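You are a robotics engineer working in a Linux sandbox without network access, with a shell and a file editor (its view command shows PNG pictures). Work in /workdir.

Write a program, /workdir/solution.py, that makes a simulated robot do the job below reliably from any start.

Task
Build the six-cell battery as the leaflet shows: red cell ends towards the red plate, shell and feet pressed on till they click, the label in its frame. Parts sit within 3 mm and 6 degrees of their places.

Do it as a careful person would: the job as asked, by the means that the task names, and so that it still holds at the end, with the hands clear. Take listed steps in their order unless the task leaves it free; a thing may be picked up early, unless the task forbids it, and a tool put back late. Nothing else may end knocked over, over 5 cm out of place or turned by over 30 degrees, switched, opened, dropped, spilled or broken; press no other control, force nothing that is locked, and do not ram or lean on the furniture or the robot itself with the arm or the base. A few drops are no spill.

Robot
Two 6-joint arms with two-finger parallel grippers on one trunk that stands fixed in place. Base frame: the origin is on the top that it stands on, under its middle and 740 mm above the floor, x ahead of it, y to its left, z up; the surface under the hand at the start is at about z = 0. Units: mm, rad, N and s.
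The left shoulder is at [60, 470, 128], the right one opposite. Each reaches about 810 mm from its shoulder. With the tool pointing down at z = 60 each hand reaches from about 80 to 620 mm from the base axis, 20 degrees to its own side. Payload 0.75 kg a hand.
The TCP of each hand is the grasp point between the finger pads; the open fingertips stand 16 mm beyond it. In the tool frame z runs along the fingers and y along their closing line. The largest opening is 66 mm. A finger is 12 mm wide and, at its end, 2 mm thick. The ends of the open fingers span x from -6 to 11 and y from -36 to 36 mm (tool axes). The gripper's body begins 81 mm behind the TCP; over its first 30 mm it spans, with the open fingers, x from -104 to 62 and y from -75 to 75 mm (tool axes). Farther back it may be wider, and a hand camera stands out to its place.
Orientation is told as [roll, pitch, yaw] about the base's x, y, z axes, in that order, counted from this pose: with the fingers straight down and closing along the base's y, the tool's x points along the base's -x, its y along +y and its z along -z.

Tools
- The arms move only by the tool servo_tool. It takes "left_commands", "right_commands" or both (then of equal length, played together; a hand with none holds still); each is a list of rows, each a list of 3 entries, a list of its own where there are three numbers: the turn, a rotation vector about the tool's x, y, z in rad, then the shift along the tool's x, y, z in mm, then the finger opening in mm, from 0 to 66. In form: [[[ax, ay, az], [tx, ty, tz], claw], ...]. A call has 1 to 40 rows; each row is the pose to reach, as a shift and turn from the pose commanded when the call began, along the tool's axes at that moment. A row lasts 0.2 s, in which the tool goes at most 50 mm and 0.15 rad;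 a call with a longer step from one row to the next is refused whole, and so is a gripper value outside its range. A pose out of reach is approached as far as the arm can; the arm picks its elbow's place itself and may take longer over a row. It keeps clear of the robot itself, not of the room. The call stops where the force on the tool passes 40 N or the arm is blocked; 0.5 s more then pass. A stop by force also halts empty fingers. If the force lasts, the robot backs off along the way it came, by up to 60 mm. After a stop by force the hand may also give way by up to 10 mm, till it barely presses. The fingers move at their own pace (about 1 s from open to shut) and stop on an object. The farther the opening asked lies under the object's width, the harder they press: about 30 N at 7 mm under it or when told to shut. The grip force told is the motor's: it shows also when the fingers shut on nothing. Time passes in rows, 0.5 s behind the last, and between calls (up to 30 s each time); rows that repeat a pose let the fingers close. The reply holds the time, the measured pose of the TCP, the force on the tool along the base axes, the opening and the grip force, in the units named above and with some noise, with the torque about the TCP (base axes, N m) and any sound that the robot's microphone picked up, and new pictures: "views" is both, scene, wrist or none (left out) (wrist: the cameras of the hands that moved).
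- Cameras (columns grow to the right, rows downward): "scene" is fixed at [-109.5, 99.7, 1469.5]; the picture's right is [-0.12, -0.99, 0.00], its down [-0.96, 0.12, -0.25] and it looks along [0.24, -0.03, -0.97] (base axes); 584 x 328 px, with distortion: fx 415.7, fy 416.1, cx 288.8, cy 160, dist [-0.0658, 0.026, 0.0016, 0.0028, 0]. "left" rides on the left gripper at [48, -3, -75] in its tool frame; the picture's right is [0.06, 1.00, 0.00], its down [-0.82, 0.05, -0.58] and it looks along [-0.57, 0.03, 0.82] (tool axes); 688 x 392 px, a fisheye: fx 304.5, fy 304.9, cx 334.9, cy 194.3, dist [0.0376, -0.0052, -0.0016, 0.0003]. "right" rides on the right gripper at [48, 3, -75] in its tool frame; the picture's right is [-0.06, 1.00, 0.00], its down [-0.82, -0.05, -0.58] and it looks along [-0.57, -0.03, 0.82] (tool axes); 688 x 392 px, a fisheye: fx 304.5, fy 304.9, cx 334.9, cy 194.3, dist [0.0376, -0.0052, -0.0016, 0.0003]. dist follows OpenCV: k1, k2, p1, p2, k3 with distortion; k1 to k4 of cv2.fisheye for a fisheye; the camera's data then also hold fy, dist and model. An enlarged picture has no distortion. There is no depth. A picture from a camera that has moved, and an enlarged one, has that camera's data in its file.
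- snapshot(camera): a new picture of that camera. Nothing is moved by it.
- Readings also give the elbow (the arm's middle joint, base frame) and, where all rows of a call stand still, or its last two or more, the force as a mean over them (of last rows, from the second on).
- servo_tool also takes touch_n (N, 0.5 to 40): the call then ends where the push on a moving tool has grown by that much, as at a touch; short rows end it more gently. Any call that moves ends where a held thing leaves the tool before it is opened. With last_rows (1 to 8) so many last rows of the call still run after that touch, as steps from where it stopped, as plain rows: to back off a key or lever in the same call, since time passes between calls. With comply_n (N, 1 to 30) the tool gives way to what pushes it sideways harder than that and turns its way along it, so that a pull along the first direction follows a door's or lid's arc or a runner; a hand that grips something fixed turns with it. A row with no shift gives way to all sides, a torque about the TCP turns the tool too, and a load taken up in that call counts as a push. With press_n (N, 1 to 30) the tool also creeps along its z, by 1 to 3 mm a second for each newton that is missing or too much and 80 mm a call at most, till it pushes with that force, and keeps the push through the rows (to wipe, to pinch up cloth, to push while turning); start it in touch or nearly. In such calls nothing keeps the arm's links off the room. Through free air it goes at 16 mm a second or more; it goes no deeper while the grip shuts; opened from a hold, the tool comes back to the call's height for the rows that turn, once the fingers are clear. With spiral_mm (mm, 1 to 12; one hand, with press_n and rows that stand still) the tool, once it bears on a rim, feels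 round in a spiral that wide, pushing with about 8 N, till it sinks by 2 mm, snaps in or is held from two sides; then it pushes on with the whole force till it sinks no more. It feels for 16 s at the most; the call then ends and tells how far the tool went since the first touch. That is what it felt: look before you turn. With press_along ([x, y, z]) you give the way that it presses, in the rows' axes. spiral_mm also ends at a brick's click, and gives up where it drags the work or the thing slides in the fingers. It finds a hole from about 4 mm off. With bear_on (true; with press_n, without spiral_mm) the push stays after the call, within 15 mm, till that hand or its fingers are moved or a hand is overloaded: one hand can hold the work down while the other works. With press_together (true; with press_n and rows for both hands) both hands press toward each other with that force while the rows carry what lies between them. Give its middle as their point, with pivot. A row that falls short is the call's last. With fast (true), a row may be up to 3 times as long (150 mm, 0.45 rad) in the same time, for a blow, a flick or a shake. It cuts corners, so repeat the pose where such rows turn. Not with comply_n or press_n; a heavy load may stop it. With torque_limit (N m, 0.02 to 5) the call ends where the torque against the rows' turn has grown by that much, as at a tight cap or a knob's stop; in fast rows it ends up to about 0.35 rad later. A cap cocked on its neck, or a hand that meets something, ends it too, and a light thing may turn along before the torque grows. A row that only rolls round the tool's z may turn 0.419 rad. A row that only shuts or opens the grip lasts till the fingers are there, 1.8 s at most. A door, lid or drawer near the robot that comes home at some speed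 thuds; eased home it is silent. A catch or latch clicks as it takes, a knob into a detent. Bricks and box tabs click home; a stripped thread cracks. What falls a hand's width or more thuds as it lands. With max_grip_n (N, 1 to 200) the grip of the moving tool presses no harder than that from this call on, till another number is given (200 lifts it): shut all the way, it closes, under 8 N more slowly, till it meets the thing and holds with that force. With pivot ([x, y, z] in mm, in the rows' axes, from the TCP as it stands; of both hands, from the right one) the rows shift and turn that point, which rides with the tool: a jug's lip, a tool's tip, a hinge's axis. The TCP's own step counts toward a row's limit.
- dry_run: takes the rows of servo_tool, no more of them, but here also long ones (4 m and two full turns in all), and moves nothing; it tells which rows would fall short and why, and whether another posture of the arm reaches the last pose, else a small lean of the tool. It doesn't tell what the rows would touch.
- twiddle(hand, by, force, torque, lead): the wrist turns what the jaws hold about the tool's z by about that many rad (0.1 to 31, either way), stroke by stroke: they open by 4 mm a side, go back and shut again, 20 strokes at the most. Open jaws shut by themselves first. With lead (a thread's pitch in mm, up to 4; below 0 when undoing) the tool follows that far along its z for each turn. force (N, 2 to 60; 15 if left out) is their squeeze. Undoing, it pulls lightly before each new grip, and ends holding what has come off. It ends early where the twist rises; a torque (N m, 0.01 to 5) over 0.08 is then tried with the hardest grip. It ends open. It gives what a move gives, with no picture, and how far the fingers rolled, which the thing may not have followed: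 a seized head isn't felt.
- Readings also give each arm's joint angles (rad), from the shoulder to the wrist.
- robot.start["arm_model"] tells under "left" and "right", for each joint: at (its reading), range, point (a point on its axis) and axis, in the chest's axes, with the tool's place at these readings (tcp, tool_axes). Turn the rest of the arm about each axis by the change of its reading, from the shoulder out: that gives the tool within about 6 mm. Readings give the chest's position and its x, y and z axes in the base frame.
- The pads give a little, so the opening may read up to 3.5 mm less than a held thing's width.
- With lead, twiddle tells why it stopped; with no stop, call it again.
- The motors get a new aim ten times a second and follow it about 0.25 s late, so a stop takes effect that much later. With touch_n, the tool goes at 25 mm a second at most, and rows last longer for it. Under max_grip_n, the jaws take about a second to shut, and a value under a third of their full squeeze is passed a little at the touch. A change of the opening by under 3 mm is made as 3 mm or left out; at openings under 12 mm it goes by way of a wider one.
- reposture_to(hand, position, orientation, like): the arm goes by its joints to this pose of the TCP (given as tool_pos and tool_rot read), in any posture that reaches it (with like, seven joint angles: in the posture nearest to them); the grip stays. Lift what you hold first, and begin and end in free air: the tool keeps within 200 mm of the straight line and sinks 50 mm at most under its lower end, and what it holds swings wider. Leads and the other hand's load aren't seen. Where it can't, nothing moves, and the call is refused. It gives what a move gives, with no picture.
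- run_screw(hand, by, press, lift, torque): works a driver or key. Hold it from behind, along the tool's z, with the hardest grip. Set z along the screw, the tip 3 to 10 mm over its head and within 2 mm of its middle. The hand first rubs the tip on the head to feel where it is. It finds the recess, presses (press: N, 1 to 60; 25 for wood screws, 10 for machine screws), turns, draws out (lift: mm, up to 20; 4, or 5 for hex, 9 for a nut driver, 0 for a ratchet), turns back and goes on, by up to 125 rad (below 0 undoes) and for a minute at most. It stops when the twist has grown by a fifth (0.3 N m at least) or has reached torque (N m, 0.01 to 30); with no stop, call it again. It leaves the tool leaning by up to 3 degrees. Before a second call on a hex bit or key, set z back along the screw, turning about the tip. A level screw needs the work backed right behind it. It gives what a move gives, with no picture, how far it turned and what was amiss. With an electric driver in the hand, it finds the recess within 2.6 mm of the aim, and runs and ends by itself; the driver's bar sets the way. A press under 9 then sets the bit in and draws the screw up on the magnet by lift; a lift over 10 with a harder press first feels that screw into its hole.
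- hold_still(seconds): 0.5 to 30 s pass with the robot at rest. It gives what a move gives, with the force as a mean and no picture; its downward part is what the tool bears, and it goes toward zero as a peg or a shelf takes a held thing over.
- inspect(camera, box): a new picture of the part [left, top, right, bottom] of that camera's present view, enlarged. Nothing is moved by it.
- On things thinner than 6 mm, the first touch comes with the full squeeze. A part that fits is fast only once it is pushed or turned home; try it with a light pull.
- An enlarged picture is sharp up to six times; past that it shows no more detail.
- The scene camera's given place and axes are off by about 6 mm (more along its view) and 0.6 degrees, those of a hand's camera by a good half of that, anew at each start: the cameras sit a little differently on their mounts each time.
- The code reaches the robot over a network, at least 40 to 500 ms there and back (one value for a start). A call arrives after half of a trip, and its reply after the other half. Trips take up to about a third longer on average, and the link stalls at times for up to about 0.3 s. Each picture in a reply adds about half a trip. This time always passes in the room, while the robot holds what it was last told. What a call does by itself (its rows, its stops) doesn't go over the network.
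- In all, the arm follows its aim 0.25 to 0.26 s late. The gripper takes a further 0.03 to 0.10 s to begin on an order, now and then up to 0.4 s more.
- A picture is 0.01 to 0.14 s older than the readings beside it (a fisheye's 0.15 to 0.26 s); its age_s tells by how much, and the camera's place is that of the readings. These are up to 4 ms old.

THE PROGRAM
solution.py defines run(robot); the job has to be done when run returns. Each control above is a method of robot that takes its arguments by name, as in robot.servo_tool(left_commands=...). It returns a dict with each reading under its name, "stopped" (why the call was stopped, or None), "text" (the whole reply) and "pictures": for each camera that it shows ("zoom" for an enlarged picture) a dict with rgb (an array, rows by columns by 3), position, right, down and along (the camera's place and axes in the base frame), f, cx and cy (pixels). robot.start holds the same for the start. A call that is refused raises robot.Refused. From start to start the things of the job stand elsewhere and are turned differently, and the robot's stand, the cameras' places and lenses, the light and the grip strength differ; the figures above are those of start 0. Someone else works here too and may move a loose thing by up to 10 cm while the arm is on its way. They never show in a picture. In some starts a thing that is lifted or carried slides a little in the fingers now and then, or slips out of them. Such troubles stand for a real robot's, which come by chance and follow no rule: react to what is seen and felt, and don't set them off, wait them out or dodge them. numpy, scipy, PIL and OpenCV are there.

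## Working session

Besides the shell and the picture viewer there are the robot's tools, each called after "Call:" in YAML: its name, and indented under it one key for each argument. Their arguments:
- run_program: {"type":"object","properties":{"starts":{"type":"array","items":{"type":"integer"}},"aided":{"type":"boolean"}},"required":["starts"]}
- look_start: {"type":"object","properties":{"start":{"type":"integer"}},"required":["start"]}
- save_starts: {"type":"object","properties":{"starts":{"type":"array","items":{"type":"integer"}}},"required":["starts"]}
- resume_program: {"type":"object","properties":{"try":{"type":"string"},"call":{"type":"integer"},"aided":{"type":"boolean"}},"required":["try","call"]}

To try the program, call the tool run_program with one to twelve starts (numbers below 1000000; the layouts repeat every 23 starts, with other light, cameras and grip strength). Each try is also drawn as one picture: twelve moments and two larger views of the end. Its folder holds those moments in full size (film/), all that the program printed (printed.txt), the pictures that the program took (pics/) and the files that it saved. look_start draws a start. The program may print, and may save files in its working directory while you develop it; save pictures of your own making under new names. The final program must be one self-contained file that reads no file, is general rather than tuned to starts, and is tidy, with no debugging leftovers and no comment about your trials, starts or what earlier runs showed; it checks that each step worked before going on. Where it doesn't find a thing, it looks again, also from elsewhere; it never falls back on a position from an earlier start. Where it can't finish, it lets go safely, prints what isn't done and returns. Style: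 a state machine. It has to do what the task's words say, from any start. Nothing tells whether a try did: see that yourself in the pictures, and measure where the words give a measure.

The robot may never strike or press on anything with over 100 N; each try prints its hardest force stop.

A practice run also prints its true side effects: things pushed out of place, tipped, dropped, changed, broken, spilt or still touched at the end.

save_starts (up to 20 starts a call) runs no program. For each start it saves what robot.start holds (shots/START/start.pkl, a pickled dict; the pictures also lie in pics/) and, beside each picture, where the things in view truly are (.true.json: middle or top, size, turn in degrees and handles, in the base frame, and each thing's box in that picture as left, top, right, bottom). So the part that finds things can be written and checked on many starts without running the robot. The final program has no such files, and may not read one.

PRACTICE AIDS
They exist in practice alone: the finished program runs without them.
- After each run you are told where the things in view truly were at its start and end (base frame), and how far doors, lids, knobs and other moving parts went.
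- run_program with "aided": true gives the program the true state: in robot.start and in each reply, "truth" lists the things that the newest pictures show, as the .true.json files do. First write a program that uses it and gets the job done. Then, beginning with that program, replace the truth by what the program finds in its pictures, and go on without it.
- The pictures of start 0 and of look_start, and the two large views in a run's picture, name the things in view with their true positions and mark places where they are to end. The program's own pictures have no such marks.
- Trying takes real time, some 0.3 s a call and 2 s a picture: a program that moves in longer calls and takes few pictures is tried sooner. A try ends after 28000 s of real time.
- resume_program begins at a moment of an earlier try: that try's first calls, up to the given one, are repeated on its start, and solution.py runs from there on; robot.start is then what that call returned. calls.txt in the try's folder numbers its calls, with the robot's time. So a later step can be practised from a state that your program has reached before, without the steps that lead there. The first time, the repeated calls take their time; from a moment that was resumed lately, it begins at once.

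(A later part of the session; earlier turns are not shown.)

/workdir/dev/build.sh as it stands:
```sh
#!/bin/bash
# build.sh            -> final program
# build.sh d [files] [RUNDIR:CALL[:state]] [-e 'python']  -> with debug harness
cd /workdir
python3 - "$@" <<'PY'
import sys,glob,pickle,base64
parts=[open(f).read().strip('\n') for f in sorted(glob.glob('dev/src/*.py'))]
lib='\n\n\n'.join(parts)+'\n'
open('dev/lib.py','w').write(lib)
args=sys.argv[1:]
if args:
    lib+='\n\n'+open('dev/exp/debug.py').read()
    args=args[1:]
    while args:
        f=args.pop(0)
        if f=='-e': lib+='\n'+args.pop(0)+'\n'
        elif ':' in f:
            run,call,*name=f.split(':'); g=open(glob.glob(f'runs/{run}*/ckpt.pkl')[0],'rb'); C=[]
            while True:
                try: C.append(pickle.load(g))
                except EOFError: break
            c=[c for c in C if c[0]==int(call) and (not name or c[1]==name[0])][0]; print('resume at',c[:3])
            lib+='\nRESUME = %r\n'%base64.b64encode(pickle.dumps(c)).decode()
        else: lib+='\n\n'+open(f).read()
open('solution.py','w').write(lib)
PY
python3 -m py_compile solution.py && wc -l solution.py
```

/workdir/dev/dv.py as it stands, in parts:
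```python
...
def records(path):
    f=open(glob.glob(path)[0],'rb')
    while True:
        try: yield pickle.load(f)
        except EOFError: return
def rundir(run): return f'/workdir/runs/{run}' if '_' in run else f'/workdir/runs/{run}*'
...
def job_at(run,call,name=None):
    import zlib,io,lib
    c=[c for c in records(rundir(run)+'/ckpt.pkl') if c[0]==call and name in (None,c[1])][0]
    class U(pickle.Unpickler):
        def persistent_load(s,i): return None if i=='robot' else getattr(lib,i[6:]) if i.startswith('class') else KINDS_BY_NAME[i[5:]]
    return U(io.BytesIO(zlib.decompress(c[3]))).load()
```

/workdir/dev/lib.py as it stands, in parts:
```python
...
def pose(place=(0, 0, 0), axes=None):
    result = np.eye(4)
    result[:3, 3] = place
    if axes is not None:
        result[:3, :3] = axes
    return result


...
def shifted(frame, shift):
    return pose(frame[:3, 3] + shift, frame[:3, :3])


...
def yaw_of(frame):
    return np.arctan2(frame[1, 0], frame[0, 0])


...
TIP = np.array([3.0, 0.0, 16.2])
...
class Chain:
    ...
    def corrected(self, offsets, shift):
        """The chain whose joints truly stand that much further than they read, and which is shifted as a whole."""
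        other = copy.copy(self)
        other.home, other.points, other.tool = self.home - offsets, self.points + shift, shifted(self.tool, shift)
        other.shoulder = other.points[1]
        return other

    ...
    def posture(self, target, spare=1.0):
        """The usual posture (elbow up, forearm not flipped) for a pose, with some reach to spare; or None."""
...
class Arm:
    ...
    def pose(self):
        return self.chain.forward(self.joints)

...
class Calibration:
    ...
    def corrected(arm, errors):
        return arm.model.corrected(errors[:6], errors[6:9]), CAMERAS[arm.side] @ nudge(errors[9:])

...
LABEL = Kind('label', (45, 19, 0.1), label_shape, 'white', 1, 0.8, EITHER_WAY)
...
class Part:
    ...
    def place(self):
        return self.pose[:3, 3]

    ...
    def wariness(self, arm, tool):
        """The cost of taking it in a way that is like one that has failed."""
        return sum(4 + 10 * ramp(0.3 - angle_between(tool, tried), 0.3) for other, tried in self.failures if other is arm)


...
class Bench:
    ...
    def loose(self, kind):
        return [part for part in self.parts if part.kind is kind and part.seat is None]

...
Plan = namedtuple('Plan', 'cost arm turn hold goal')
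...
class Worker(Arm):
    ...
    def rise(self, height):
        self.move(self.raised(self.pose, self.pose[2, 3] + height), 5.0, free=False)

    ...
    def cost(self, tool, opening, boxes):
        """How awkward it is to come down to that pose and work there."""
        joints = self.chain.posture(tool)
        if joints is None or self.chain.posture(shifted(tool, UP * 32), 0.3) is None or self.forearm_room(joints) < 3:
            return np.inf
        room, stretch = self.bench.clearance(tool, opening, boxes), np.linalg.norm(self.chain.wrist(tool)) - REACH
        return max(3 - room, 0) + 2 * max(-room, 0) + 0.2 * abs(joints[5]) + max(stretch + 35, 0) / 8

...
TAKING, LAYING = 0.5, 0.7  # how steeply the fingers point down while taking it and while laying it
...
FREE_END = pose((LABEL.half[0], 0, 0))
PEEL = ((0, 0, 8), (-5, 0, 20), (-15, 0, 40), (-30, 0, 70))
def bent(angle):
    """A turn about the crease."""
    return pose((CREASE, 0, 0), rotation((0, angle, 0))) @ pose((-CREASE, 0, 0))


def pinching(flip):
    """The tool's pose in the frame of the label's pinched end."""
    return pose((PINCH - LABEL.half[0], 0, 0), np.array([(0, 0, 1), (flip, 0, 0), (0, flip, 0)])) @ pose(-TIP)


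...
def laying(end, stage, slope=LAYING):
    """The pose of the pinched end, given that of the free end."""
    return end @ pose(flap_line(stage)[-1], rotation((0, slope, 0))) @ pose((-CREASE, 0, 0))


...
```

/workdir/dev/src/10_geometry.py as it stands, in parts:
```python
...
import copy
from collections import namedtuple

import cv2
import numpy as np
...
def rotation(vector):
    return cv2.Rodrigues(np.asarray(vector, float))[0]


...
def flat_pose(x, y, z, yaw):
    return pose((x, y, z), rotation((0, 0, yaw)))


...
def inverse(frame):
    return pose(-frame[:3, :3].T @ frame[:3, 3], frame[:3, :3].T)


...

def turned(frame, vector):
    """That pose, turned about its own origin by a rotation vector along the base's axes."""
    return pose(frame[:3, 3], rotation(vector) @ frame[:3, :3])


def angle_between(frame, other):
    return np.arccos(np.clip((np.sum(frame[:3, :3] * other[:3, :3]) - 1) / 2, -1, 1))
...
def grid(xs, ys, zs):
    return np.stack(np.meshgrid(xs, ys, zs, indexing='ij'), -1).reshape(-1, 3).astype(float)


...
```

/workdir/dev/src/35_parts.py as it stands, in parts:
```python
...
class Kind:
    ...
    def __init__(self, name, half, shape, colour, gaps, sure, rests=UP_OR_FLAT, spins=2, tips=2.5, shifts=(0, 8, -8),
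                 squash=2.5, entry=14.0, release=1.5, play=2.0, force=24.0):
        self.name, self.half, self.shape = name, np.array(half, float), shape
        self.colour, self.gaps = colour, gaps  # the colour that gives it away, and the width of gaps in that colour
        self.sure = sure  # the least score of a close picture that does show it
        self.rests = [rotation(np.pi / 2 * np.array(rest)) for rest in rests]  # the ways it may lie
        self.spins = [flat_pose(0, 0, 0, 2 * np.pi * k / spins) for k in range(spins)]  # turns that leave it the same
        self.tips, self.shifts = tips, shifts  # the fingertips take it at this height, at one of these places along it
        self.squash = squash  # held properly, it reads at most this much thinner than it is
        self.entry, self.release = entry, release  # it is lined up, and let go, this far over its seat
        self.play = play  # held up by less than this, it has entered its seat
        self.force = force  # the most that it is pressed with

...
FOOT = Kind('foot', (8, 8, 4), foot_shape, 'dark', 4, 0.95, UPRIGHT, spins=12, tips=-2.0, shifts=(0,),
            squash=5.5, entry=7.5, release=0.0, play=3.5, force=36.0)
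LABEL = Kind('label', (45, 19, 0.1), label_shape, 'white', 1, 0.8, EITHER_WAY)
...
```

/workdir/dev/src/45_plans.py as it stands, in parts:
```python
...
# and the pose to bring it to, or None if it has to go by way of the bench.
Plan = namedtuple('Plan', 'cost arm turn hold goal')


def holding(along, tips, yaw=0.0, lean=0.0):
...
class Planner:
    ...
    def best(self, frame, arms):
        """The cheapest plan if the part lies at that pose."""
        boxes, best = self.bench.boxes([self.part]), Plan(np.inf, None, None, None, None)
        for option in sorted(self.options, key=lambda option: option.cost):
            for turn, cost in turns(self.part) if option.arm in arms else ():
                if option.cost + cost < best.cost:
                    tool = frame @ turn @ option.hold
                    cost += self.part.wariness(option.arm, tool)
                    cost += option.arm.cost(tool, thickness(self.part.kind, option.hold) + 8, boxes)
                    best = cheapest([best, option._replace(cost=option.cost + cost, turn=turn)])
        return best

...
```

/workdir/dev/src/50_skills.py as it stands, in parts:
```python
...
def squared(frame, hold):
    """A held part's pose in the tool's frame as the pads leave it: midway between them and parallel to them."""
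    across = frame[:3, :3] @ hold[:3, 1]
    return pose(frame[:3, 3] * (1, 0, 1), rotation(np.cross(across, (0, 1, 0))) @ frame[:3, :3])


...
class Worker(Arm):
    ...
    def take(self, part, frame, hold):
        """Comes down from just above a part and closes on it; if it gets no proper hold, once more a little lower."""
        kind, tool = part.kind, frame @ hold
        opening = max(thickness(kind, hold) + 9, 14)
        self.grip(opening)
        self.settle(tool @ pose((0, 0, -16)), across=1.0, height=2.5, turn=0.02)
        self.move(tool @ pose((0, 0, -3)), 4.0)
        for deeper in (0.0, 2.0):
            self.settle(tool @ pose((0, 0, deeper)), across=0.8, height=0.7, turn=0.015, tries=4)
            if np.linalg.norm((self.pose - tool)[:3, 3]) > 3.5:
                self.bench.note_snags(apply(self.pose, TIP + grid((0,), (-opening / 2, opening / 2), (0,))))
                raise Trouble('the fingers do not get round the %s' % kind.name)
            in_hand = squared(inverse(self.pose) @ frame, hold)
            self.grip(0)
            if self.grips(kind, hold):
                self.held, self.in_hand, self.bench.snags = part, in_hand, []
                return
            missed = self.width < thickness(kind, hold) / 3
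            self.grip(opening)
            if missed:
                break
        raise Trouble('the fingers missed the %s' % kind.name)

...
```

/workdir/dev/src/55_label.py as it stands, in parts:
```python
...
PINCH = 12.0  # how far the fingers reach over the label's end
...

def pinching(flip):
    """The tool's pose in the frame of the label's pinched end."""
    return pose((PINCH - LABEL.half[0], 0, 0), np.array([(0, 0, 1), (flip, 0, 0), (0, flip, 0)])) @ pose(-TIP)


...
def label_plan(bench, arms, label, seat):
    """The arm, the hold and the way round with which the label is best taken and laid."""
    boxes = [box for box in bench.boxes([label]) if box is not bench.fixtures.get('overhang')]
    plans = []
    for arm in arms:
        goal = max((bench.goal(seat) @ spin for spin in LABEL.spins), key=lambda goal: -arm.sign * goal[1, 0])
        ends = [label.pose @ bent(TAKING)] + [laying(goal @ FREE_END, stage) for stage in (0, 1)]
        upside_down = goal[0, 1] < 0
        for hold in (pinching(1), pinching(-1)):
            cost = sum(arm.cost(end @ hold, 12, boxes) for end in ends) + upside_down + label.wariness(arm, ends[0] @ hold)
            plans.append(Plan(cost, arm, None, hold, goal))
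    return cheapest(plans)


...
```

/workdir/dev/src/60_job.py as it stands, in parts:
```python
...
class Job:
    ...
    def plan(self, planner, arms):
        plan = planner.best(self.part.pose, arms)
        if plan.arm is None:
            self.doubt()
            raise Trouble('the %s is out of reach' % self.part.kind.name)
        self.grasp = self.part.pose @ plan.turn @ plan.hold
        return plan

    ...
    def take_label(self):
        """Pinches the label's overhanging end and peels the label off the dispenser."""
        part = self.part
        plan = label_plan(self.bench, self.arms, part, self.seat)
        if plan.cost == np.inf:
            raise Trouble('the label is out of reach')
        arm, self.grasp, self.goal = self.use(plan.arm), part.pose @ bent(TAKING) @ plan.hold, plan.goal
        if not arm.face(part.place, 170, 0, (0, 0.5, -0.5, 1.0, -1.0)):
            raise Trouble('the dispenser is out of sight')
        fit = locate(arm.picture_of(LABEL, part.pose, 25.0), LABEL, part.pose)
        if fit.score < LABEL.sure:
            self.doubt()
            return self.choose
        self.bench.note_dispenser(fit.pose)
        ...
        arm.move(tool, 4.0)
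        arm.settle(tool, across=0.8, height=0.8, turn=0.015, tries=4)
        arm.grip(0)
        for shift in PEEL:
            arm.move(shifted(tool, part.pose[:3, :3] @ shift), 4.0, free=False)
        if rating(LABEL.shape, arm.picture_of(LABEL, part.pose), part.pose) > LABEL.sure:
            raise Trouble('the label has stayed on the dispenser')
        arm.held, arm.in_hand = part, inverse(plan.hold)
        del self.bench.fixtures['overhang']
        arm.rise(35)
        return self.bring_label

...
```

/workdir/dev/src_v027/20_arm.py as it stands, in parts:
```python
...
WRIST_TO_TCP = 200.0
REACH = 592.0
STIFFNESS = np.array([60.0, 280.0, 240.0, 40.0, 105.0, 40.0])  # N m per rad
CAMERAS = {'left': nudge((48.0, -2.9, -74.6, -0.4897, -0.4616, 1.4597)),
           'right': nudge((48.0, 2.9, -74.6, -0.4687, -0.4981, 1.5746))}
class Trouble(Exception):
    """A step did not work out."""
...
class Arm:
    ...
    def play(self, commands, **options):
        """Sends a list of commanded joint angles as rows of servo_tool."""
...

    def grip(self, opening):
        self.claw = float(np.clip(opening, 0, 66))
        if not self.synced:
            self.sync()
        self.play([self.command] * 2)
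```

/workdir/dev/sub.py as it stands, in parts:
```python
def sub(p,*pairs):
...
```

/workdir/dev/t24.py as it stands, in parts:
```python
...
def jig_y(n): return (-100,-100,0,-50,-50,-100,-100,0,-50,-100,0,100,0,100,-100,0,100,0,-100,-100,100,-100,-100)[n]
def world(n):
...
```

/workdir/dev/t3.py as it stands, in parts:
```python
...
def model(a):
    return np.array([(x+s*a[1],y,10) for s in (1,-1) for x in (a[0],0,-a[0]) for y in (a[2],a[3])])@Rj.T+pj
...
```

```bash
cd /workdir/dev; cat > t62.py <<'E'
from t24 import *
def marg(a,T):
    j=a.chain.posture(T,0.0)
    if j is None:
        return '--'
    m=np.minimum(j-a.chain.limits[:,0],a.chain.limits[:,1]-j); return '%.2f/%d'%(m.min(),m.argmin())
for n in range(23):
    J=world(n); B=J.bench; L=B.loose(LABEL)[0]; seat=B.seats[-1]
    B.parts=[L]
    boxes=[b for b in B.boxes([L]) if b is not B.fixtures['overhang']]
    print(n,jig_y(n),L.place.round(),np.degrees(yaw_of(L.pose)).round())
    for a in J.arms:
        goal=max((B.goal(seat)@s for s in LABEL.spins),key=lambda g:-a.sign*g[1,0])
        ends=[L.pose@bent(TAKING)]+[laying(goal@FREE_END,s) for s in (0,1)]
        for fl in (1,-1):
            h=pinching(fl); c=[a.cost(e@h,12,boxes) for e in ends]
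            if np.isfinite(sum(c)):
                T=ends[0]@h
                print('    ',a.side,fl,np.round(c,1),int(goal[0,1]<0),[marg(a,shifted(T,L.pose[:3,:3]@s)) for s in ((0,0,0),PEEL[-1],(-30,0,105),(-60,0,100))])
E
python3 t62.py 2>&1 | cut -c1-150
```

```text
0 -100 [ 463. -133.   75.] 11.0
     right 1 [0.5 0.1 0.1] 1 ['0.59/5', '0.28/5', '0.11/5', '0.17/5']
1 -100 [357. -39.  75.] 0.0
     left -1 [0.6 0.1 0. ] 0 ['0.26/5', '0.13/5', '--', '--']
     right 1 [0.5 0.1 0.1] 1 ['0.44/5', '0.28/5', '0.19/5', '0.23/5']
2 0 [435. -16.  75.] 7.0
     right 1 [0.5 0.  0.1] 1 ['0.33/5', '0.16/5', '--', '0.11/5']
3 -50 [413. -74.  75.] -15.0
     right 1 [0.5 0.  0.1] 1 ['0.40/5', '0.26/5', '0.18/5', '0.21/5']
4 -50 [413.   6.  75.] -7.0
     left -1 [0.5 0.  0. ] 0 ['0.33/5', '0.17/5', '--', '0.12/5']
5 -100 [ 467. -143.   75.] 3.0
     right 1 [0.5 0.1 0.1] 1 ['0.54/5', '0.28/5', '0.14/5', '0.20/5']
6 -100 [ 375. -129.   75.] -5.0
     right 1 [0.5 0.1 0.1] 1 ['0.57/5', '0.38/5', '0.28/5', '0.32/5']
7 0 [374.   9.  75.] -1.0
     left -1 [0.5 0.  0.1] 0 ['0.36/5', '0.21/5', '0.12/5', '0.17/5']
     right 1 [0.5 0.  0.1] 1 ['0.31/5', '0.18/5', '--', '0.13/5']
8 -50 [396. -53.  75.] -10.0
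     right 1 [0.5 0.  0.1] 1 ['0.40/5', '0.26/5', '0.17/5', '0.21/5']
9 -100 [ 464. -100.   75.] -9.0
     right 1 [0.5 0.1 0.1] 1 ['0.40/5', '0.24/5', '0.14/5', '0.19/5']
10 0 [363.   0.  75.] 2.0
     left -1 [0.5 0.  0.1] 0 ['0.34/5', '0.20/5', '0.11/5', '0.16/5']
     right 1 [0.5 0.  0.1] 1 ['0.36/5', '0.21/5', '0.12/5', '0.16/5']
11 100 [474. 110.  75.] -2.0
     left -1 [0.5 0.1 0.1] 0 ['0.46/5', '0.24/5', '0.11/5', '0.17/5']
12 0 [410. -16.  75.] -4.0
     left -1 [0.6 0.  0.1] 0 ['0.27/5', '0.13/5', '--', '--']
     right 1 [0.5 0.  0.1] 1 ['0.32/5', '0.18/5', '--', '0.13/5']
13 100 [477.  73.  75.] 12.0
     left -1 [0.5 0.1 0.1] 0 ['0.31/5', '0.17/5', '--', '0.13/5']
14 -100 [429. -93.  75.] -17.0
     right 1 [0.5 0.1 0.1] 1 ['0.41/5', '0.27/5', '0.18/5', '0.22/5']
15 0 [370. -15.  75.] -9.0
     left -1 [0.5 0.  0.1] 0 ['0.34/5', '0.18/5', '--', '0.14/5']
     right 1 [0.5 0.  0.1] 1 ['0.35/5', '0.21/5', '0.13/5', '0.17/5']
16 100 [467.  58.  75.] -6.0
     left -1 [0.5 0.1 0.1] 0 ['0.37/5', '0.18/5', '--', '0.12/5']
17 0 [364. -59.  75.] 11.0
     right 1 [0.5 0.  0.1] 1 ['0.52/5', '0.30/5', '0.18/5', '0.23/5']
18 -100 [363. -86.  75.] 2.0
     right 1 [0.5 0.1 0.1] 1 ['0.53/5', '0.34/5', '0.23/5', '0.28/5']
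19 -100 [ 453. -119.   75.] 13.0
     right 1 [0.5 0.1 0.1] 1 ['0.59/5', '0.28/5', '0.11/5', '0.17/5']
20 100 [433.  64.  75.] -4.0
     left -1 [0.5 0.1 0.1] 0 ['0.42/5', '0.23/5', '0.12/5', '0.18/5']
21 -100 [391. -90.  75.] -6.0
     right 1 [0.5 0.1 0.1] 1 ['0.49/5', '0.32/5', '0.22/5', '0.27/5']
22 -100 [ 418. -111.   75.] 0.0
     right 1 [0.5 0.1 0.1] 1 ['0.52/5', '0.31/5', '0.19/5', '0.25/5']
```

```bash
cd /workdir/dev; cat t50.py; for r in 034_start49 034_start35 034_start31 034_start30; do python3 t50.py $r | tail -2 | cut -c1-200; done; grep -A32 "bring_label" ../runs/034_start49/log.txt | cut -c1-150 | head -40; cat > t63.py <<'E'
from dv import *
for run in sorted(glob.glob('/workdir/runs/0[23][4679]_*')):
    run=run.split('/')[-1]
    try:
        C=[c for c in records(rundir(run)+'/ckpt.pkl') if c[1]=='fetch']
        j=job_at(run,C[0][0],'fetch'); print(run,[(a.model.home-a.chain.home).round(2) for a in j.arms])
    except Exception as e: pass
E
python3 t63.py
```

```text
from dv import *
# label position over time, from the truth attached to views
for d in records(rundir(sys.argv[1])+'/views.pkl'):
    L=[t for t in d['truth'] if 'label' in t['name'] and 'feeder' not in t['name']]
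    s=(tuple(L[0]['centre']),L[0].get('tilt'),L[0].get('turn')) if L else None
    if s and s!=globals().get('last'): print(d['id'],d['tag'],d['t'],s); last=s
135 lay_label 1646.9 ((275.0, -47.0, 41.0), 0, None)
136 smooth_label 1687.6 ((274.0, -50.0, 32.0), 0, None)
142 lay_label 2048.5 ((274.0, -2.0, 42.0), 1, None)
143 smooth_label 2099.1 ((274.0, 1.0, 32.0), 0, None)
141 lay_label 1692.8 ((275.0, -47.0, 41.0), 0, None)
142 smooth_label 1739.8 ((274.0, -50.0, 32.0), 0, None)
142 lay_label 1820.8 ((275.0, -3.0, 42.0), 1, None)
143 smooth_label 1866.1 ((275.0, -1.0, 32.0), 0, None)
#806 t1567 cpu84 bring_label label [0. 0.5]
    fit approach v[128] 0.76 (0.57 0.39) moved [-0.7 -0.9 -0.6 -0. 0.1 0.1] vs truth [3.2 -0.9 -3.1] tilt 0
    flap measure_hold v129 1.20 (0.76 0.88) [3.7 -0. -0.9 -0.6 -0.9 -0.2]
    flap measure_hold v129 1.20 (0.77 0.88) [3.7 -0. -1. -0.7 -0.9 -0.1]
    flap measure_hold v130 1.23 (0.76 0.94) [0.7 -0.1 1. 0. -0.8 0. ]
    flap measure_hold v130 1.23 (0.76 0.94) [0.8 -0.1 1.1 0.1 -1. -0. ]
#816 t1592 cpu86 lay_label label [0. 0.5]
    settle r [0.8 1.3 0.9 0.3 -0.3 -0.2] #828
    flap measure_end v131 1.25 (0.76 0.99) [0. -1.1 0.1 -0.1 -0.5 -0.2]
    settle r [0.4 -0. 0.1 0.1 0.1 -0.1] #833
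    flap measure_end v132 1.19 (0.75 0.90) [0.6 -0.7 0.1 -0. -1.4 -0. ]
    settle r [0.3 0.1 -0.5 -0. 0.2 0.1] #835
    settle r [0.3 -0. -0.1 -0.1 0.2 -0.2] #836
    settle r [0.2 0.2 0. 0.2 -0.1 0.1] #837
    flap measure_end v133 1.08 (0.60 0.98) [-2.2 0.6 0.1 -0.3 0.4 0.4]
    settle r [-0.2 0. 0.2 0.1 0.3 0. ] #847
    flap measure_end v134 1.22 (0.76 0.93) [0.2 0.4 0.1 0. -1.4 0.1]
    settle r [-0.1 0. 0.2 0.1 0. 0.2] #851
    settle r [-0.4 0.4 0.2 0.1 -0.1 0.2] #853
    settle r [-0.5 -0.2 0.5 0.1 -0. 0.2] #855
    flap measure_end v135 1.21 (0.71 1.00) [-0.9 1.2 0.2 -0. -0.1 0.2]
    grip l 0 -> 0.0
    settle l [-0. -0.6 -0.8 -0.1 0.1 -0.1] #861
    descend [0.9 -1.8 1.7] F [0.6 -0.4 10.4] #867
    push 8 [0.6 -1.6 1.8] F [7. -15.6 15.9] #868
    grip r 13 -> 13.1
#874 t1688 cpu87 smooth_label label [0. 0.5]
    flap smooth_label v136 1.22 (0.76 0.94) [0.3 1.6 0.4 -0. 0.1 0.2]
    grip r 0 -> 0.0
    settle r [-0.2 0. 1.9 0.2 -0.1 -0.2] #878
    descend [0.1 1.4 0.6] F [-1.5 -4.1 5.5] #885
    push 8 [0. 1.3 0.6] F [0.6 0.8 12. ] #886
    settle r [-0.3 0.4 0.9 0.1 -0.1 -0. ] #889
024_start0 [array([-0.03, -0.  , -0.01,  0.12, -0.03,  0.02]), array([-0.02,  0.  , -0.  ,  0.  ,  0.03, -0.05])]
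024_start10 [array([-0.03, -0.  ,  0.01,  0.04,  0.03, -0.01]), array([-0.  ,  0.  ,  0.01,  0.04, -0.04,  0.01])]
024_start6 [array([ 0.01,  0.01, -0.  , -0.05, -0.02,  0.03]), array([ 0.01,  0.01, -0.02, -0.04,  0.01, -0.01])]
024_start9 [array([-0.02,  0.  , -0.  ,  0.04,  0.01,  0.01]), array([-0.02,  0.  , -0.  ,  0.06,  0.  , -0.04])]
027_start1 [array([ 0.01,  0.01, -0.01, -0.01, -0.02, -0.02]), array([-0.  ,  0.  ,  0.01, -0.01, -0.01,  0.02])]
027_start17 [array([ 0.01,  0.01, -0.01, -0.04,  0.02,  0.01]), array([-0.  ,  0.01,  0.  , -0.  ,  0.03,  0.01])]
027_start21 [array([-0.01, -0.01,  0.  ,  0.05,  0.01, -0.02]), array([ 0.02,  0.  , -0.01, -0.08,  0.03,  0.03])]
027_start6 [array([ 0.01,  0.01, -0.  , -0.05, -0.01,  0.03]), array([ 0.01,  0.01, -0.01, -0.04,  0.01, -0.01])]
029_start25 [array([-0.  , -0.  , -0.  ,  0.04, -0.03, -0.02]), array([-0.02,  0.  , -0.01,  0.02,  0.03, -0.08])]
029_start26 [array([-0.  ,  0.  , -0.01,  0.  ,  0.01, -0.01]), array([ 0.01,  0.01,  0.  , -0.02, -0.04, -0.04])]
029_start27 [array([ 0.02,  0.01, -0.01, -0.06,  0.01, -0.  ]), array([-0.02,  0.01, -0.  ,  0.06,  0.02, -0.02])]
029_start28 [array([-0.01, -0.  , -0.  , -0.  ,  0.07, -0.04]), array([ 0.02,  0.  , -0.  , -0.02, -0.02,  0.01])]
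034_start30 [array([ 0.01,  0.  , -0.  , -0.01, -0.  ,  0.03]), array([ 0.02, -0.  , -0.  , -0.06,  0.02,  0.04])]
034_start31 [array([ 0.  ,  0.01, -0.  , -0.01,  0.03,  0.06]), array([ 0.  ,  0.01, -0.01, -0.01,  0.04,  0.07])]
034_start34 [array([-0.  ,  0.  , -0.01,  0.01,  0.01,  0.06]), array([ 0.  ,  0.  , -0.01, -0.01,  0.01,  0.01])]
034_start35 [array([ 0.  , -0.  , -0.01, -0.01,  0.07,  0.03]), array([-0.  ,  0.  ,  0.01,  0.02,  0.03,  0.02])]
034_start36 [array([-0.01,  0.  , -0.  ,  0.03,  0.  ,  0.  ]), array([-0.01, -0.01,  0.01,  0.01, -0.01, -0.03])]
034_start49 [array([-0.  ,  0.  , -0.  , -0.  ,  0.  , -0.01]), array([ 0.01,  0.01,  0.  , -0.02, -0.04, -0.04])]
```

```bash
cd /workdir/dev; cp -r src src_v034; cat sub.py; python3 - <<'E'
from sub import sub
sub('55_label.py',
('''def pinching(flip):
    """The tool's pose in the frame of the label's pinched end."""
    return pose((PINCH - LABEL.half[0], 0, 0), np.array([(0, 0, 1), (flip, 0, 0), (0, flip, 0)])) @ pose(-TIP)
''','''def pinching(flip, skew):
    """The tool's pose in the frame of the label's pinched end."""
    axes = np.array([(0, 0, 1), (flip, 0, 0), (0, flip, 0)])
    return flat_pose(PINCH - LABEL.half[0], 0, 0, skew) @ pose(axes=axes) @ pose(-TIP)
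'''),
('''        for hold in (pinching(1), pinching(-1)):
            cost = sum(arm.cost(end @ hold, 12, boxes) for end in ends) + upside_down + label.wariness(arm, ends[0] @ hold)
            plans.append(Plan(cost, arm, None, hold, goal))
''','''        for flip, skew, _ in grid((1, -1), (0, 0.2, -0.2, 0.4, -0.4), (0,)):
            hold = pinching(flip, skew)
            if arm.chain.posture(shifted(ends[0] @ hold, label.pose[:3, :3] @ PEEL[-1]), 0.3) is not None:
                cost = sum(arm.cost(end @ hold, 12, boxes) for end in ends) + 15 * abs(skew) + upside_down
                plans.append(Plan(cost + label.wariness(arm, ends[0] @ hold), arm, None, hold, goal))
'''))
sub('60_job.py',('''        del self.bench.fixtures['overhang']
        arm.rise(35)
''','''        del self.bench.fixtures['overhang']
'''))
sub('10_geometry.py',('''def turned(frame, vector):
    """That pose, turned about its own origin by a rotation vector along the base's axes."""
    return pose(frame[:3, 3], rotation(vector) @ frame[:3, :3])


''',''))
E
grep -n "turned(" src/*.py exp/debug.py; ./build.sh >/dev/null; cat > t64.py <<'E'
from t24 import *
for n in range(23):
    J=world(n); B=J.bench; L=B.loose(LABEL)[0]; seat=B.seats[-1]; B.parts=[L]; out=[]
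    base=[a.model for a in J.arms]
    for off in (-0.15,-0.08,0,0.08):
        for a,m in zip(J.arms,base): a.chain=m.corrected(np.array([0,0,0,0,0,off]),np.zeros(3))
        p=label_plan(B,J.arms,L,seat)
        out.append('--' if not np.isfinite(p[0]) else '%s f%+d s%+.1f c%.1f'%(p.arm.side[0],np.sign(p.hold[2,1]),np.arctan2(p.hold[1,2],p.hold[0,2]),p.cost))
    print(n,' | '.join(out))
E
python3 t64.py
```

```text
def sub(p,*pairs):
    p='/workdir/dev/src/'+p; s=open(p).read()
    for a,b in pairs:
        if isinstance(a,tuple):
            assert s.count(a[0])==1,(p,a[0]); i=s.index(a[0]); j=s.index(a[1],i) if a[1] else len(s); s=s[:i]+b+s[j:]
        else:
            assert s.count(a)==1,(p,a,s.count(a)); s=s.replace(a,b)
    open(p,'w').write(s)
0 r f+1 s+0.0 c1.6 | r f+1 s+0.0 c1.6 | r f+1 s+0.0 c1.7 | r f+1 s+0.0 c1.7
1 l f-1 s+0.0 c0.6 | l f-1 s+0.0 c0.6 | r f+1 s+0.0 c1.7 | r f+1 s+0.0 c1.8
2 l f-1 s+0.0 c0.6 | r f+1 s+0.0 c1.6 | r f+1 s+0.0 c1.6 | r f+1 s+0.2 c4.6
3 l f-1 s+0.0 c0.6 | r f+1 s+0.0 c1.6 | r f+1 s+0.0 c1.7 | r f+1 s+0.0 c1.7
4 l f-1 s+0.0 c0.6 | l f-1 s+0.0 c0.6 | l f-1 s+0.0 c0.6 | l f-1 s-0.2 c3.6
5 r f+1 s+0.0 c1.6 | r f+1 s+0.0 c1.6 | r f+1 s+0.0 c1.7 | r f+1 s+0.0 c1.7
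6 r f+1 s+0.0 c1.6 | r f+1 s+0.0 c1.6 | r f+1 s+0.0 c1.7 | r f+1 s+0.0 c1.7
7 l f-1 s+0.0 c0.6 | l f-1 s+0.0 c0.6 | l f-1 s+0.0 c0.6 | l f-1 s-0.2 c3.6
8 l f-1 s+0.0 c0.6 | l f-1 s+0.0 c0.6 | r f+1 s+0.0 c1.7 | r f+1 s+0.0 c1.7
9 r f+1 s+0.0 c1.6 | r f+1 s+0.0 c1.7 | r f+1 s+0.0 c1.7 | r f+1 s+0.0 c1.8
10 l f-1 s+0.0 c0.6 | l f-1 s+0.0 c0.6 | l f-1 s+0.0 c0.6 | l f-1 s-0.2 c3.6
11 l f-1 s+0.0 c0.6 | l f-1 s+0.0 c0.7 | l f-1 s+0.0 c0.7 | l f-1 s+0.0 c0.8
12 l f-1 s+0.0 c0.6 | l f-1 s+0.0 c0.6 | r f+1 s+0.0 c1.6 | l f-1 s-0.2 c3.6
13 l f-1 s+0.0 c0.6 | l f-1 s+0.0 c0.7 | l f-1 s+0.0 c0.7 | l f-1 s-0.2 c3.7
14 r f+1 s+0.0 c1.6 | r f+1 s+0.0 c1.7 | r f+1 s+0.0 c1.7 | r f+1 s+0.0 c1.8
15 l f-1 s+0.0 c0.6 | l f-1 s+0.0 c0.6 | l f-1 s+0.0 c0.6 | l f-1 s-0.2 c3.6
16 l f-1 s+0.0 c0.6 | l f-1 s+0.0 c0.7 | l f-1 s+0.0 c0.7 | l f-1 s-0.2 c3.7
17 r f+1 s+0.0 c1.5 | r f+1 s+0.0 c1.6 | r f+1 s+0.0 c1.6 | r f+1 s+0.0 c1.7
18 r f+1 s+0.0 c1.6 | r f+1 s+0.0 c1.6 | r f+1 s+0.0 c1.7 | r f+1 s+0.0 c1.7
19 r f+1 s+0.0 c1.6 | r f+1 s+0.0 c1.6 | r f+1 s+0.0 c1.7 | r f+1 s+0.0 c1.7
20 l f-1 s+0.0 c0.6 | l f-1 s+0.0 c0.7 | l f-1 s+0.0 c0.7 | l f-1 s+0.0 c0.8
21 r f+1 s+0.0 c1.6 | r f+1 s+0.0 c1.7 | r f+1 s+0.0 c1.7 | r f+1 s+0.0 c1.7
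22 r f+1 s+0.0 c1.6 | r f+1 s+0.0 c1.6 | r f+1 s+0.0 c1.7 | r f+1 s+0.0 c1.7
```

```bash
cd /workdir/dev; python3 - <<'E'
from sub import sub
sub('45_plans.py',
("Plan = namedtuple('Plan', 'cost arm turn hold goal')\n","Plan = namedtuple('Plan', 'cost arm turn hold goal')\nNO_PLAN = Plan(np.inf, None, None, None, None)\n"),
("self.bench.boxes([self.part]), Plan(np.inf, None, None, None, None)","self.bench.boxes([self.part]), NO_PLAN"))
sub('55_label.py',("    plans = []\n","    plans = [NO_PLAN]\n"),
("for flip, skew, _ in grid((1, -1), (0, 0.2, -0.2, 0.4, -0.4), (0,)):","for flip, skew in product((1, -1), (0, 0.2, -0.2, 0.4, -0.4)):"))
sub('10_geometry.py',("from collections import namedtuple\n","from collections import namedtuple\nfrom itertools import product\n"))
sub('60_job.py',("        if plan.cost == np.inf:\n            raise Trouble('the label is out","        if plan is NO_PLAN:\n            raise Trouble('the label is out"),
("        if plan.arm is None:","        if plan is NO_PLAN:"))
sub('20_arm.py',("    def grip(self, opening):\n","    def grip(self, opening, squeeze=FULL_SQUEEZE):\n"),
("        self.play([self.command] * 2)","        self.play([self.command] * 2, max_grip_n=squeeze)"),
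("REACH = 592.0\n","REACH = 592.0\nFULL_SQUEEZE = 200.0\n"))
sub('35_parts.py',("                 squash=2.5, entry=14.0,","                 squeeze=FULL_SQUEEZE, squash=2.5, entry=14.0,"),
("        self.squash = squash  # held properly, it reads at most this much thinner than it is","        self.squeeze, self.squash = squeeze, squash  # held properly, with that force, it reads at most this much thinner than it is"),
("            squash=5.5, entry=7.5,","            squeeze=12.0, squash=5.5, entry=7.5,"))
sub('50_skills.py',("            in_hand = squared(inverse(self.pose) @ frame, hold)\n            self.grip(0)","            in_hand = squared(inverse(self.pose) @ frame, hold)\n            self.grip(0, kind.squeeze)"))
E
cat exp/debug.py
```

```text
import pickle as _pickle, sys as _sys, time as _time, zlib as _zlib, base64 as _b64, io as _io, traceback as _tb
np.set_printoptions(precision=1, suppress=True, linewidth=200)
class D: calls = 0; t = 0; views = 0; job = None; truth = []; stop_at = None; state = ''; troubles = 0; said = set(); only = None
def log(*a):
    import re
    with open('log.txt', 'a') as f: print(re.sub(r'(?<=\S) +', ' ', ' '.join(map(str, a))).replace('[ ', '['), file=f)
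def six(T): return np.r_[T[:3, 3], np.degrees(rotation_vector(T[:3, :3]))]
class Spy:
    def __init__(s, robot): s.r = robot; s.start = robot.start; s.Refused = robot.Refused
    def __getattr__(s, name):
        def call(**k):
            D.calls += 1
            r = getattr(s.r, name)(**k); D.t = r.get('t', D.t)
            if r.get('truth'): D.truth = r['truth']
            extra = [l for l in r['text'].split('\n') if not l.startswith(('t:', 'left_', 'right_', 'chest')) and 'picture' not in l and 'truth' not in l and 'joints allow' not in l and l.strip() not in ('', 'taken')]
            extra = [l for l in extra if not l.startswith(('stops so far', 'hardest press')) or l not in D.said]; D.said.update(extra)
            if extra and name != 'inspect': log('      #%d %s: %s' % (D.calls, name, ' | '.join(extra)[:260]))
            return r
        return call
def keep(view, tag):
    d = {k: v for k, v in view.__dict__.items() if k not in ('arm', 'maps', 'lens')}
    d.update(side=view.arm.side, tag=tag, t=D.t, rgb=cv2.imencode('.jpg', view.rgb, [cv2.IMWRITE_JPEG_QUALITY, 97, cv2.IMWRITE_JPEG_SAMPLING_FACTOR, cv2.IMWRITE_JPEG_SAMPLING_FACTOR_444])[1], truth=D.truth, jig=D.job.calibration.jig if D.job else None)
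    with open('views.pkl', 'ab') as f: _pickle.dump(d, f)
def wrap_method(cls, name, after):
    old = getattr(cls, name)
    def new(self, *a, **k):
        r = old(self, *a, **k); after(self, r, *a, **k); return r
    setattr(cls, name, new)
def _view(self, v, *a):
    v.id = D.views; D.views += 1; keep(v, D.state)
wrap_method(Arm, 'view', _view)
KIND_OF = {id(k.shape): k for k in (BLACK_PLATE, WHITE_PLATE, RED_PLATE, BOARD, CONNECTOR, CELL, SHELL, FOOT, LABEL)}
def truth_of(kind, place):
    word = {'upper shell': 'upper', 'board': 'protection'}.get(kind.name, kind.name.split()[0])
    T = [t for t in D.truth if word in t['name']]
    return min(T, key=lambda t: np.linalg.norm(place - t['centre'])) if T else None
def note_fit(fit, caller):
    kind = KIND_OF.get(id(fit.shape))
    if kind is None and fit.views and caller in ('measure_hold', 'measure_end', 'smooth_label'):
        log('    flap %s v%d %.2f (%.2f %.2f)' % (caller, fit.views[0].id, fit.score, fit.lines, fit.colours), six(inverse(fit.guess) @ fit.pose))
    if kind is None or not fit.views: return log('    fit', caller, 'no view') if kind else None
    hand = np.allclose(fit.views[0].tool, np.eye(4))
    with open('fits.pkl', 'ab') as f: _pickle.dump(dict(kind=kind.name, ids=[v.id for v in fit.views], pose=fit.pose, guess=fit.guess, hand=hand, caller=caller, score=fit.score, spread=fit.spread), f)
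    t = None if hand else truth_of(kind, fit.pose[:3, 3])
    log('    fit %s v%s %.2f (%.2f %.2f)' % (caller, [v.id for v in fit.views], fit.score, fit.lines, fit.colours), 'moved', six(inverse(fit.guess) @ fit.pose),
        *(['each', ['%.2f' % rating(fit.shape, v, fit.pose) for v in fit.views]] if len(fit.views) > 1 else []),
        *(['vs truth', fit.pose[:3, 3] - t['centre'], 'tilt', t['tilt']] if t else []))
_run = Fit.run
def run_fit(self, *a, **k):
    _run(self, *a, **k); caller = _sys._getframe(1).f_code.co_name
    if caller == '<genexpr>' and _sys._getframe(2).f_code.co_name in ('measure_hold', 'measure_load'): caller = _sys._getframe(2).f_code.co_name
    if caller not in ('find', '<genexpr>', 'locate', '<listcomp>'): note_fit(self, caller)
    return self
Fit.run = run_fit
_locate = locate
def locate(*a, **k):
    fit = _locate(*a, **k); note_fit(fit, 'locate'); return fit
wrap_method(Arm, 'settle', lambda s, r, T, *a, **k: log('    settle', s.side[0], six(pose((s.pose - T)[:3, 3], s.pose[:3, :3] @ T[:3, :3].T)), '#%d' % D.calls))
wrap_method(Arm, 'descend', lambda s, r, T, *a, **k: log('    descend', (s.pose - T)[:3, 3], 'F', s.force, '#%d' % D.calls))
wrap_method(Arm, 'push', lambda s, r, T, F, *a, **k: log('    push %.0f' % F, (s.pose - T)[:3, 3], 'F', s.force, '#%d' % D.calls))
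wrap_method(Arm, 'grip', lambda s, r, w: log('    grip', s.side[0], round(w, 1), '->', s.width) if w < 66 else None)
def _plan(s, p, *a):
    log('    plan %s %.1f at' % (p.arm.side, p.cost), s.part.place, 'hold', apply(p.hold, TIP), 'lean %.2f roll %.2f' % (np.arccos(min(1, abs(p.hold[2, 2]))), np.arccos(min(1, p.turn[2, 2]))), 'relay' if p.goal is None else '')
wrap_method(Job, 'plan', _plan)
class _P(_pickle.Pickler):
    def persistent_id(s, o):
        if isinstance(o, Spy): return 'robot'
        if isinstance(o, Kind): return 'kind:' + o.name
        if isinstance(o, type) and o.__module__ == Job.__module__: return 'class:' + o.__name__
    def reducer_override(s, o):
        if isinstance(o, View):
            d = dict(o.__dict__, maps={}, rgb=np.zeros(o.rgb.shape, np.uint8)); return object.__new__, (View,), d
        return NotImplemented
def checkpoint(job, name):
    f = _io.BytesIO(); _P(f).dump(job)
    with open('ckpt.pkl', 'ab') as g: _pickle.dump((D.calls, name, D.views, _zlib.compress(f.getvalue())), g)
def restore(robot, blob):
    class U(_pickle.Unpickler):
        def persistent_load(s, i):
            return robot if i == 'robot' else globals()[i[6:]] if i.startswith('class') else next(k for k in KIND_OF.values() if k.name == i[5:])
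    return U(_io.BytesIO(_zlib.decompress(blob))).load()
STATES = [n for n in 'find_jig survey refine choose search fetch relay hand_over insert check feel press click take_label bring_label lay_label smooth_label recover accept finish'.split() if hasattr(Job, n)]
def _state(name):
    old = getattr(Job, name)
    def new(self):
        D.state = name
        if name not in ('choose', 'accept'):
            log('#%d t%.0f cpu%.0f %s %s' % (D.calls, D.t, _time.process_time(), name, '' if self.seat is None else '%s %s' % (self.seat.kind.name, self.seat.pose[:2, 3])))
        checkpoint(self, name)
        if D.stop_at and D.stop_at(self, name): raise SystemExit
        try: r = old(self)
        except Exception as e:
            log('  !!', repr(e), '<-', ' '.join(f.name for f in _tb.extract_tb(e.__traceback__) if f.name != 'new')); raise
        if name in ('find_jig', 'refine'):
            c = self.calibration; m = c.residuals(c.values)[0] * 0.4
            log('    jig', c.jig[:3, 3], np.degrees(yaw_of(c.jig)).round(2), 'views', [len(c.sightings[a]) for a in self.arms], 'fingers', [len(c.tips[a]) for a in self.arms], 'med %.2f rms %.2f' % (np.median(abs(m)), m.std()))
        if name in ('survey', 'search'):
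            log('    parts', ', '.join('%s %.2f (%d %d)%s' % (p.kind.name, p.score, *p.place[:2], ' T' * bool(p.toppled)) for p in self.bench.parts if p.seat is None), '| leaflet', 'leaflet' in self.bench.fixtures)
        return r
    new.__name__ = name
    setattr(Job, name, new)
for _n in STATES: _state(_n)
RESUME = None
def begin(robot):
    robot = Spy(robot)
    if RESUME is None:
        D.job = Job(robot); return D.job, D.job.find_jig
    D.calls, name, D.views, blob = _pickle.loads(_b64.b64decode(RESUME))
    D.job = restore(robot, blob); return D.job, getattr(D.job, name)
def run(robot):
    job, state = begin(robot)
    job.run(state)
    print('calls', D.calls, 't', D.t, 'cpu %.0f' % _time.process_time())
```

```bash
cd /workdir; sed -i "s/wrap_method(Arm, 'grip', lambda s, r, w: /wrap_method(Arm, 'grip', lambda s, r, w, *a: /" dev/exp/debug.py; dev/build.sh d 034_start35:730:fetch -e '_pin = pinching
pinching = lambda f, s: _pin(f, s - 0.3)'
```

```text
resume at (730, 'fetch', 119)
2314 solution.py
```

Call:
resume_program:
  try: "034_start35"
  call: 730
  aided: true

```text
start 35: the program ran to its end; ended at 2195 s after 229 calls; force stops 0; side effects: none; picture: runs/035_start35/film.png
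truly, at the start (base frame, mm): round cell middle [101.0, 104.0, 9.0], turned 129.0 degrees; round cell middle [246.0, 147.0, 9.0], turned -23.0 degrees; round cell middle [130.0, 284.0, 9.0], turned -37.0 degrees; round cell middle [498.0, 93.0, 9.0], turned 26.0 degrees; round cell middle [280.0, 487.0, 9.0], turned 27.0 degrees; round cell middle [449.0, 456.0, 9.0], turned -82.0 degrees; black contact plate middle [377.0, 265.0, 15.0], turned -90.0 degrees; white contact plate middle [377.0, 365.0, 15.0], turned -90.0 degrees; white contact plate middle [377.0, 215.0, 15.0], turned -90.0 degrees; red contact plate middle [377.0, 315.0, 15.0], turned -90.0 degrees; green protection board middle [150.0, -65.0, 9.0], turned -18.0 degrees; yellow connector middle [541.0, -162.0, 9.0], turned 53.0 degrees; rating label middle [410.0, -16.0, 75.0], turned -94.0 degrees; upper shell middle [312.0, -493.0, 15.0], turned 93.0 degrees; rubber foot middle [269.0, -350.0, 13.0], turned 106.0 degrees; rubber foot middle [39.0, -276.0, 4.0], turned -11.0 degrees
truly, at the end (base frame, mm): round cell middle [281.0, 1.0, 19.0], turned -90.0 degrees; round cell middle [259.0, 1.0, 19.0], turned -90.0 degrees; round cell middle [281.0, -69.0, 19.0], turned -90.0 degrees; round cell middle [260.0, 72.0, 19.0], turned -90.0 degrees; black contact plate middle [270.0, 106.0, 19.0], turned -90.0 degrees; white contact plate middle [270.0, 36.0, 19.0], turned -90.0 degrees; white contact plate middle [270.0, -35.0, 19.0], turned -89.0 degrees; red contact plate middle [270.0, -105.0, 19.0], turned 90.0 degrees; rating label middle [275.0, 1.0, 32.0], turned 180.0 degrees; upper shell middle [275.0, 0.0, 26.0], turned -90.0 degrees; rubber foot middle [275.0, -90.0, 36.0], turned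 -165.0 degrees; rubber foot middle [275.0, 90.0, 36.0], turned 99.0 degrees; parts board middle [280.0, -336.0, 6.0], turned -87.0 degrees; parts board middle [305.0, 290.0, 7.0], turned -90.0 degrees; leaflet middle [587.0, 357.0, 133.0], turned -90.0 degrees
The battery is built
calls 959 t 2195.1 cpu 16
```

```bash
cd /workdir; cut -c1-170 runs/035_start35/log.txt | head -90
```

```text
#730 t0 cpu1 fetch foot [-90. 0.5]
    plan right 3.8 at [29.7 -276.2 7. ] hold [0. 0. -0.8] lean 0.30 roll 0.00 
    fit locate v[119] 1.25 (0.75 1.00) moved [-0.5 -0.4 -1.9 -0.6 -1.5 0.1] vs truth [-9.8 -0.7 1.1] tilt 0
    plan right 3.8 at [29.2 -276.7 5.1] hold [0. 0. -0.8] lean 0.30 roll 0.00 
    fit fetch v[119, 120] 1.20 (0.71 0.99) moved [-0.3 0.5 -1.2 0.4 0.2 -0. ] each ['1.20', '1.21'] vs truth [-10.1 -0.4 -0.1] tilt 0
    grip r 25.0 -> 24.9
    settle r [0.2 -0.6 0.3 -0.2 -0.1 -0.1] #740
    settle r [-0.3 -0.7 0.3 0. -0.1 -0.1] #742
    grip r 0 -> 14.1
#744 t1697 cpu3 insert foot [-90. 0.5]
    fit measure_load v[121] 1.04 (0.65 0.79) moved [0. 0. -0.5 0. -0.2 0. ]
    fit measure_load v[121] 1.04 (0.65 0.79) moved [0. 0. -0.7 0. -0.1 0. ]
    settle r [0.5 0.1 1.6 0.2 0.1 -0.1] #753
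    descend [0.6 1. -1.5] F [-0.9 1.3 3.9] #756
    grip r 20.7 -> 21.0
#758 t1728 cpu4 check foot [-90. 0.5]
    fit check v[122, 123] 1.07 (0.65 0.88) moved [-0.9 -0.1 2.5 1.9 -0.6 0.1] each ['0.95', '1.22'] vs truth [-12. 0. 0.5] tilt 0
#764 t1749 cpu4 click foot [-90. 0.5]
    grip l 0 -> 0.0
    settle l [-0. -0. 0.8 -0.1 -0.1 -0.1] #768
    descend [0.4 -1.4 2.5] F [-2.4 5.6 10. ] #775
    push 8 [-0.4 -0.8 2.3] F [0.6 0.1 10.9] #776
    push 12 [-0.9 -0.8 2.1] F [0.7 -1.3 14.7] #777
    push 16 [-1.4 -0.6 2. ] F [0.9 -4.2 19.9] #778
      #779 servo_tool: heard: snap
    push 20 [-2. -1.1 0.9] F [3. -8.9 19.4] #779
#780 t1785 cpu5 fetch foot [90. 0.5]
    plan right 0.0 at [259.3 -350.8 7.4] hold [0. 0. -2.] lean 0.00 roll 0.00 
    fit locate v[124] 1.05 (0.66 0.90) moved [-4. 0.5 5.2 -0.8 -18.3 -7.6] vs truth [-10. 1.6 -0.8] tilt 24
    plan right 0.0 at [259. -348.4 12.2] hold [0. 0. -2.] lean 0.00 roll 0.00 
    fit fetch v[124, 125] 1.09 (0.64 0.97) moved [0.1 -0.4 2.4 -4.3 -5.4 -6.8] each ['1.08', '1.18'] vs truth [-9.5 1. 1.5] tilt 24
    grip r 25.0 -> 25.2
    settle r [0.3 0.1 0.1 0.2 0.1 -0.2] #790
    settle r [0.3 0.1 0.1 0.1 -0.1 -0. ] #794
    grip r 0 -> 14.4
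#796 t1826 cpu7 insert foot [90. 0.5]
    fit measure_load v[126] 1.10 (0.63 0.96) moved [0.6 0.1 -0.4 0. -0.3 0. ]
    fit measure_load v[126] 1.11 (0.63 0.96) moved [0.7 0.1 -0.5 0. -0.4 0. ]
    settle r [0.5 0.2 0.1 0.1 -0.1 -0.1] #804
    descend [1. 1.2 0.1] F [-1.6 -3.6 4.9] #810
    grip r 21.3 -> 21.3
#812 t1857 cpu8 check foot [90. 0.5]
    fit check v[127, 128] 1.16 (0.69 0.96) moved [0.7 -0.2 2.6 -0. 0.9 0. ] each ['1.12', '1.22'] vs truth [-10.6 1. 0.6] tilt 0
#817 t1866 cpu9 click foot [90. 0.5]
    grip r 0 -> 0.0
    settle r [0.2 0.4 0.9 -0.2 0. 0. ] #819
      #825 servo_tool: heard: snap
    descend [0.9 2.2 0.9] F [-0.4 -0.1 10.6] #830
#831 t1897 cpu9 take_label label [0. 0.5]
    fit locate v[129] 1.27 (0.77 1.00) moved [-0.3 -0.3 0.6 0.7 0.2 0.1] vs truth [-11.3 0.8 1.5] tilt 0
    grip l 32 -> 32.1
    fit take_label v[130] 1.22 (0.77 0.91) moved [-1.3 0.4 -0.6 0.1 -0.3 0.1] vs truth [-12.6 1.3 0.8] tilt 0
    settle l [0.5 -0.2 0.4 0. -0. 0. ] #844
    settle l [-0.5 -0.8 0.2 0. -0.1 -0.3] #847
    grip l 0 -> 0.0
#853 t1956 cpu11 bring_label label [0. 0.5]
    fit approach v[132] 0.81 (0.58 0.48) moved [-1.3 0.1 -0.6 -0. -0. 0.2] vs truth [-11.3 1.8 -3.1] tilt 0
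    flap measure_hold v133 1.23 (0.74 1.00) [-0.1 -1.3 0.6 -0.7 -0.4 -0.6]
    flap measure_hold v133 1.24 (0.74 1.00) [-0.1 -1.3 0.6 -0.8 -0.5 -0.5]
    flap measure_hold v134 1.26 (0.76 1.00) [0.4 -0. -0. -0.1 -0.1 0.2]
    flap measure_hold v134 1.26 (0.76 1.00) [0.4 -0. -0. -0.1 -0.2 0.2]
#863 t1990 cpu12 lay_label label [0. 0.5]
    settle l [0.3 0.2 0.2 0.1 -0.1 -0. ] #872
    flap measure_end v135 1.25 (0.75 1.00) [-1.4 -0.4 0.1 -0. -0.6 -0.1]
    settle l [0.1 -0.1 0.4 -0.1 0.2 0.1] #874
    flap measure_end v136 1.26 (0.76 1.00) [-0. 0.4 0.1 0. -0.9 0. ]
    settle l [-0.1 0.4 -0.5 0.2 0. -0. ] #877
    settle l [0.8 0.3 0.6 -0.1 -0. 0. ] #881
    settle l [0.5 -0.5 0.7 -0.3 -0.1 0.1] #884
    flap measure_end v137 1.25 (0.76 1.00) [-0.9 -0.7 0.2 0. 0.8 -0.1]
    grip r 0 -> 0.0
    settle r [0.2 -0.9 -0. -0.3 0. -0. ] #891
    descend [0.8 2. 2.1] F [-0.6 -0.2 9.8] #897
    push 8 [0.5 1.9 2. ] F [1.5 5.7 13.7] #898
    grip l 13 -> 12.9
#904 t2077 cpu14 smooth_label label [0. 0.5]
    flap smooth_label v138 1.23 (0.74 1.00) [0. -0.7 0.4 -0. 0.1 -0.1]
    grip l 0 -> 0.0
    settle l [0.6 -0.6 -1.1 0. -0.1 -0.4] #911
    descend [-0.2 0.1 1.3] F [-0.5 1.5 8.5] #919
    push 8 [-0.5 0.6 1.2] F [0. 1.1 10.3] #920
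    settle l [0.2 0.1 1.6 -0.1 0.1 0.1] #922
    descend [0.6 -0.8 1.5] F [-0.2 -0.5 14.9] #929
    push 8 [0.5 -0.7 1.4] F [1.6 -1.8 11.2] #930
    settle l [-0.2 -0.2 -0.2 0.1 0. -0. ] #933
    descend [0.7 -1.8 1.5] F [-2. 6.8 5.9] #941
    push 8 [0.3 -1.3 1.4] F [1.1 -1.7 9.6] #942
    settle l [0.3 0.4 -0.2 0.1 0. -0.1] #945
    descend [0.1 -1.8 1.4] F [-2.2 4.3 13.7] #954
    push 8 [-0.4 -0.9 1.3] F [-0.3 -2.3 9.3] #955
```

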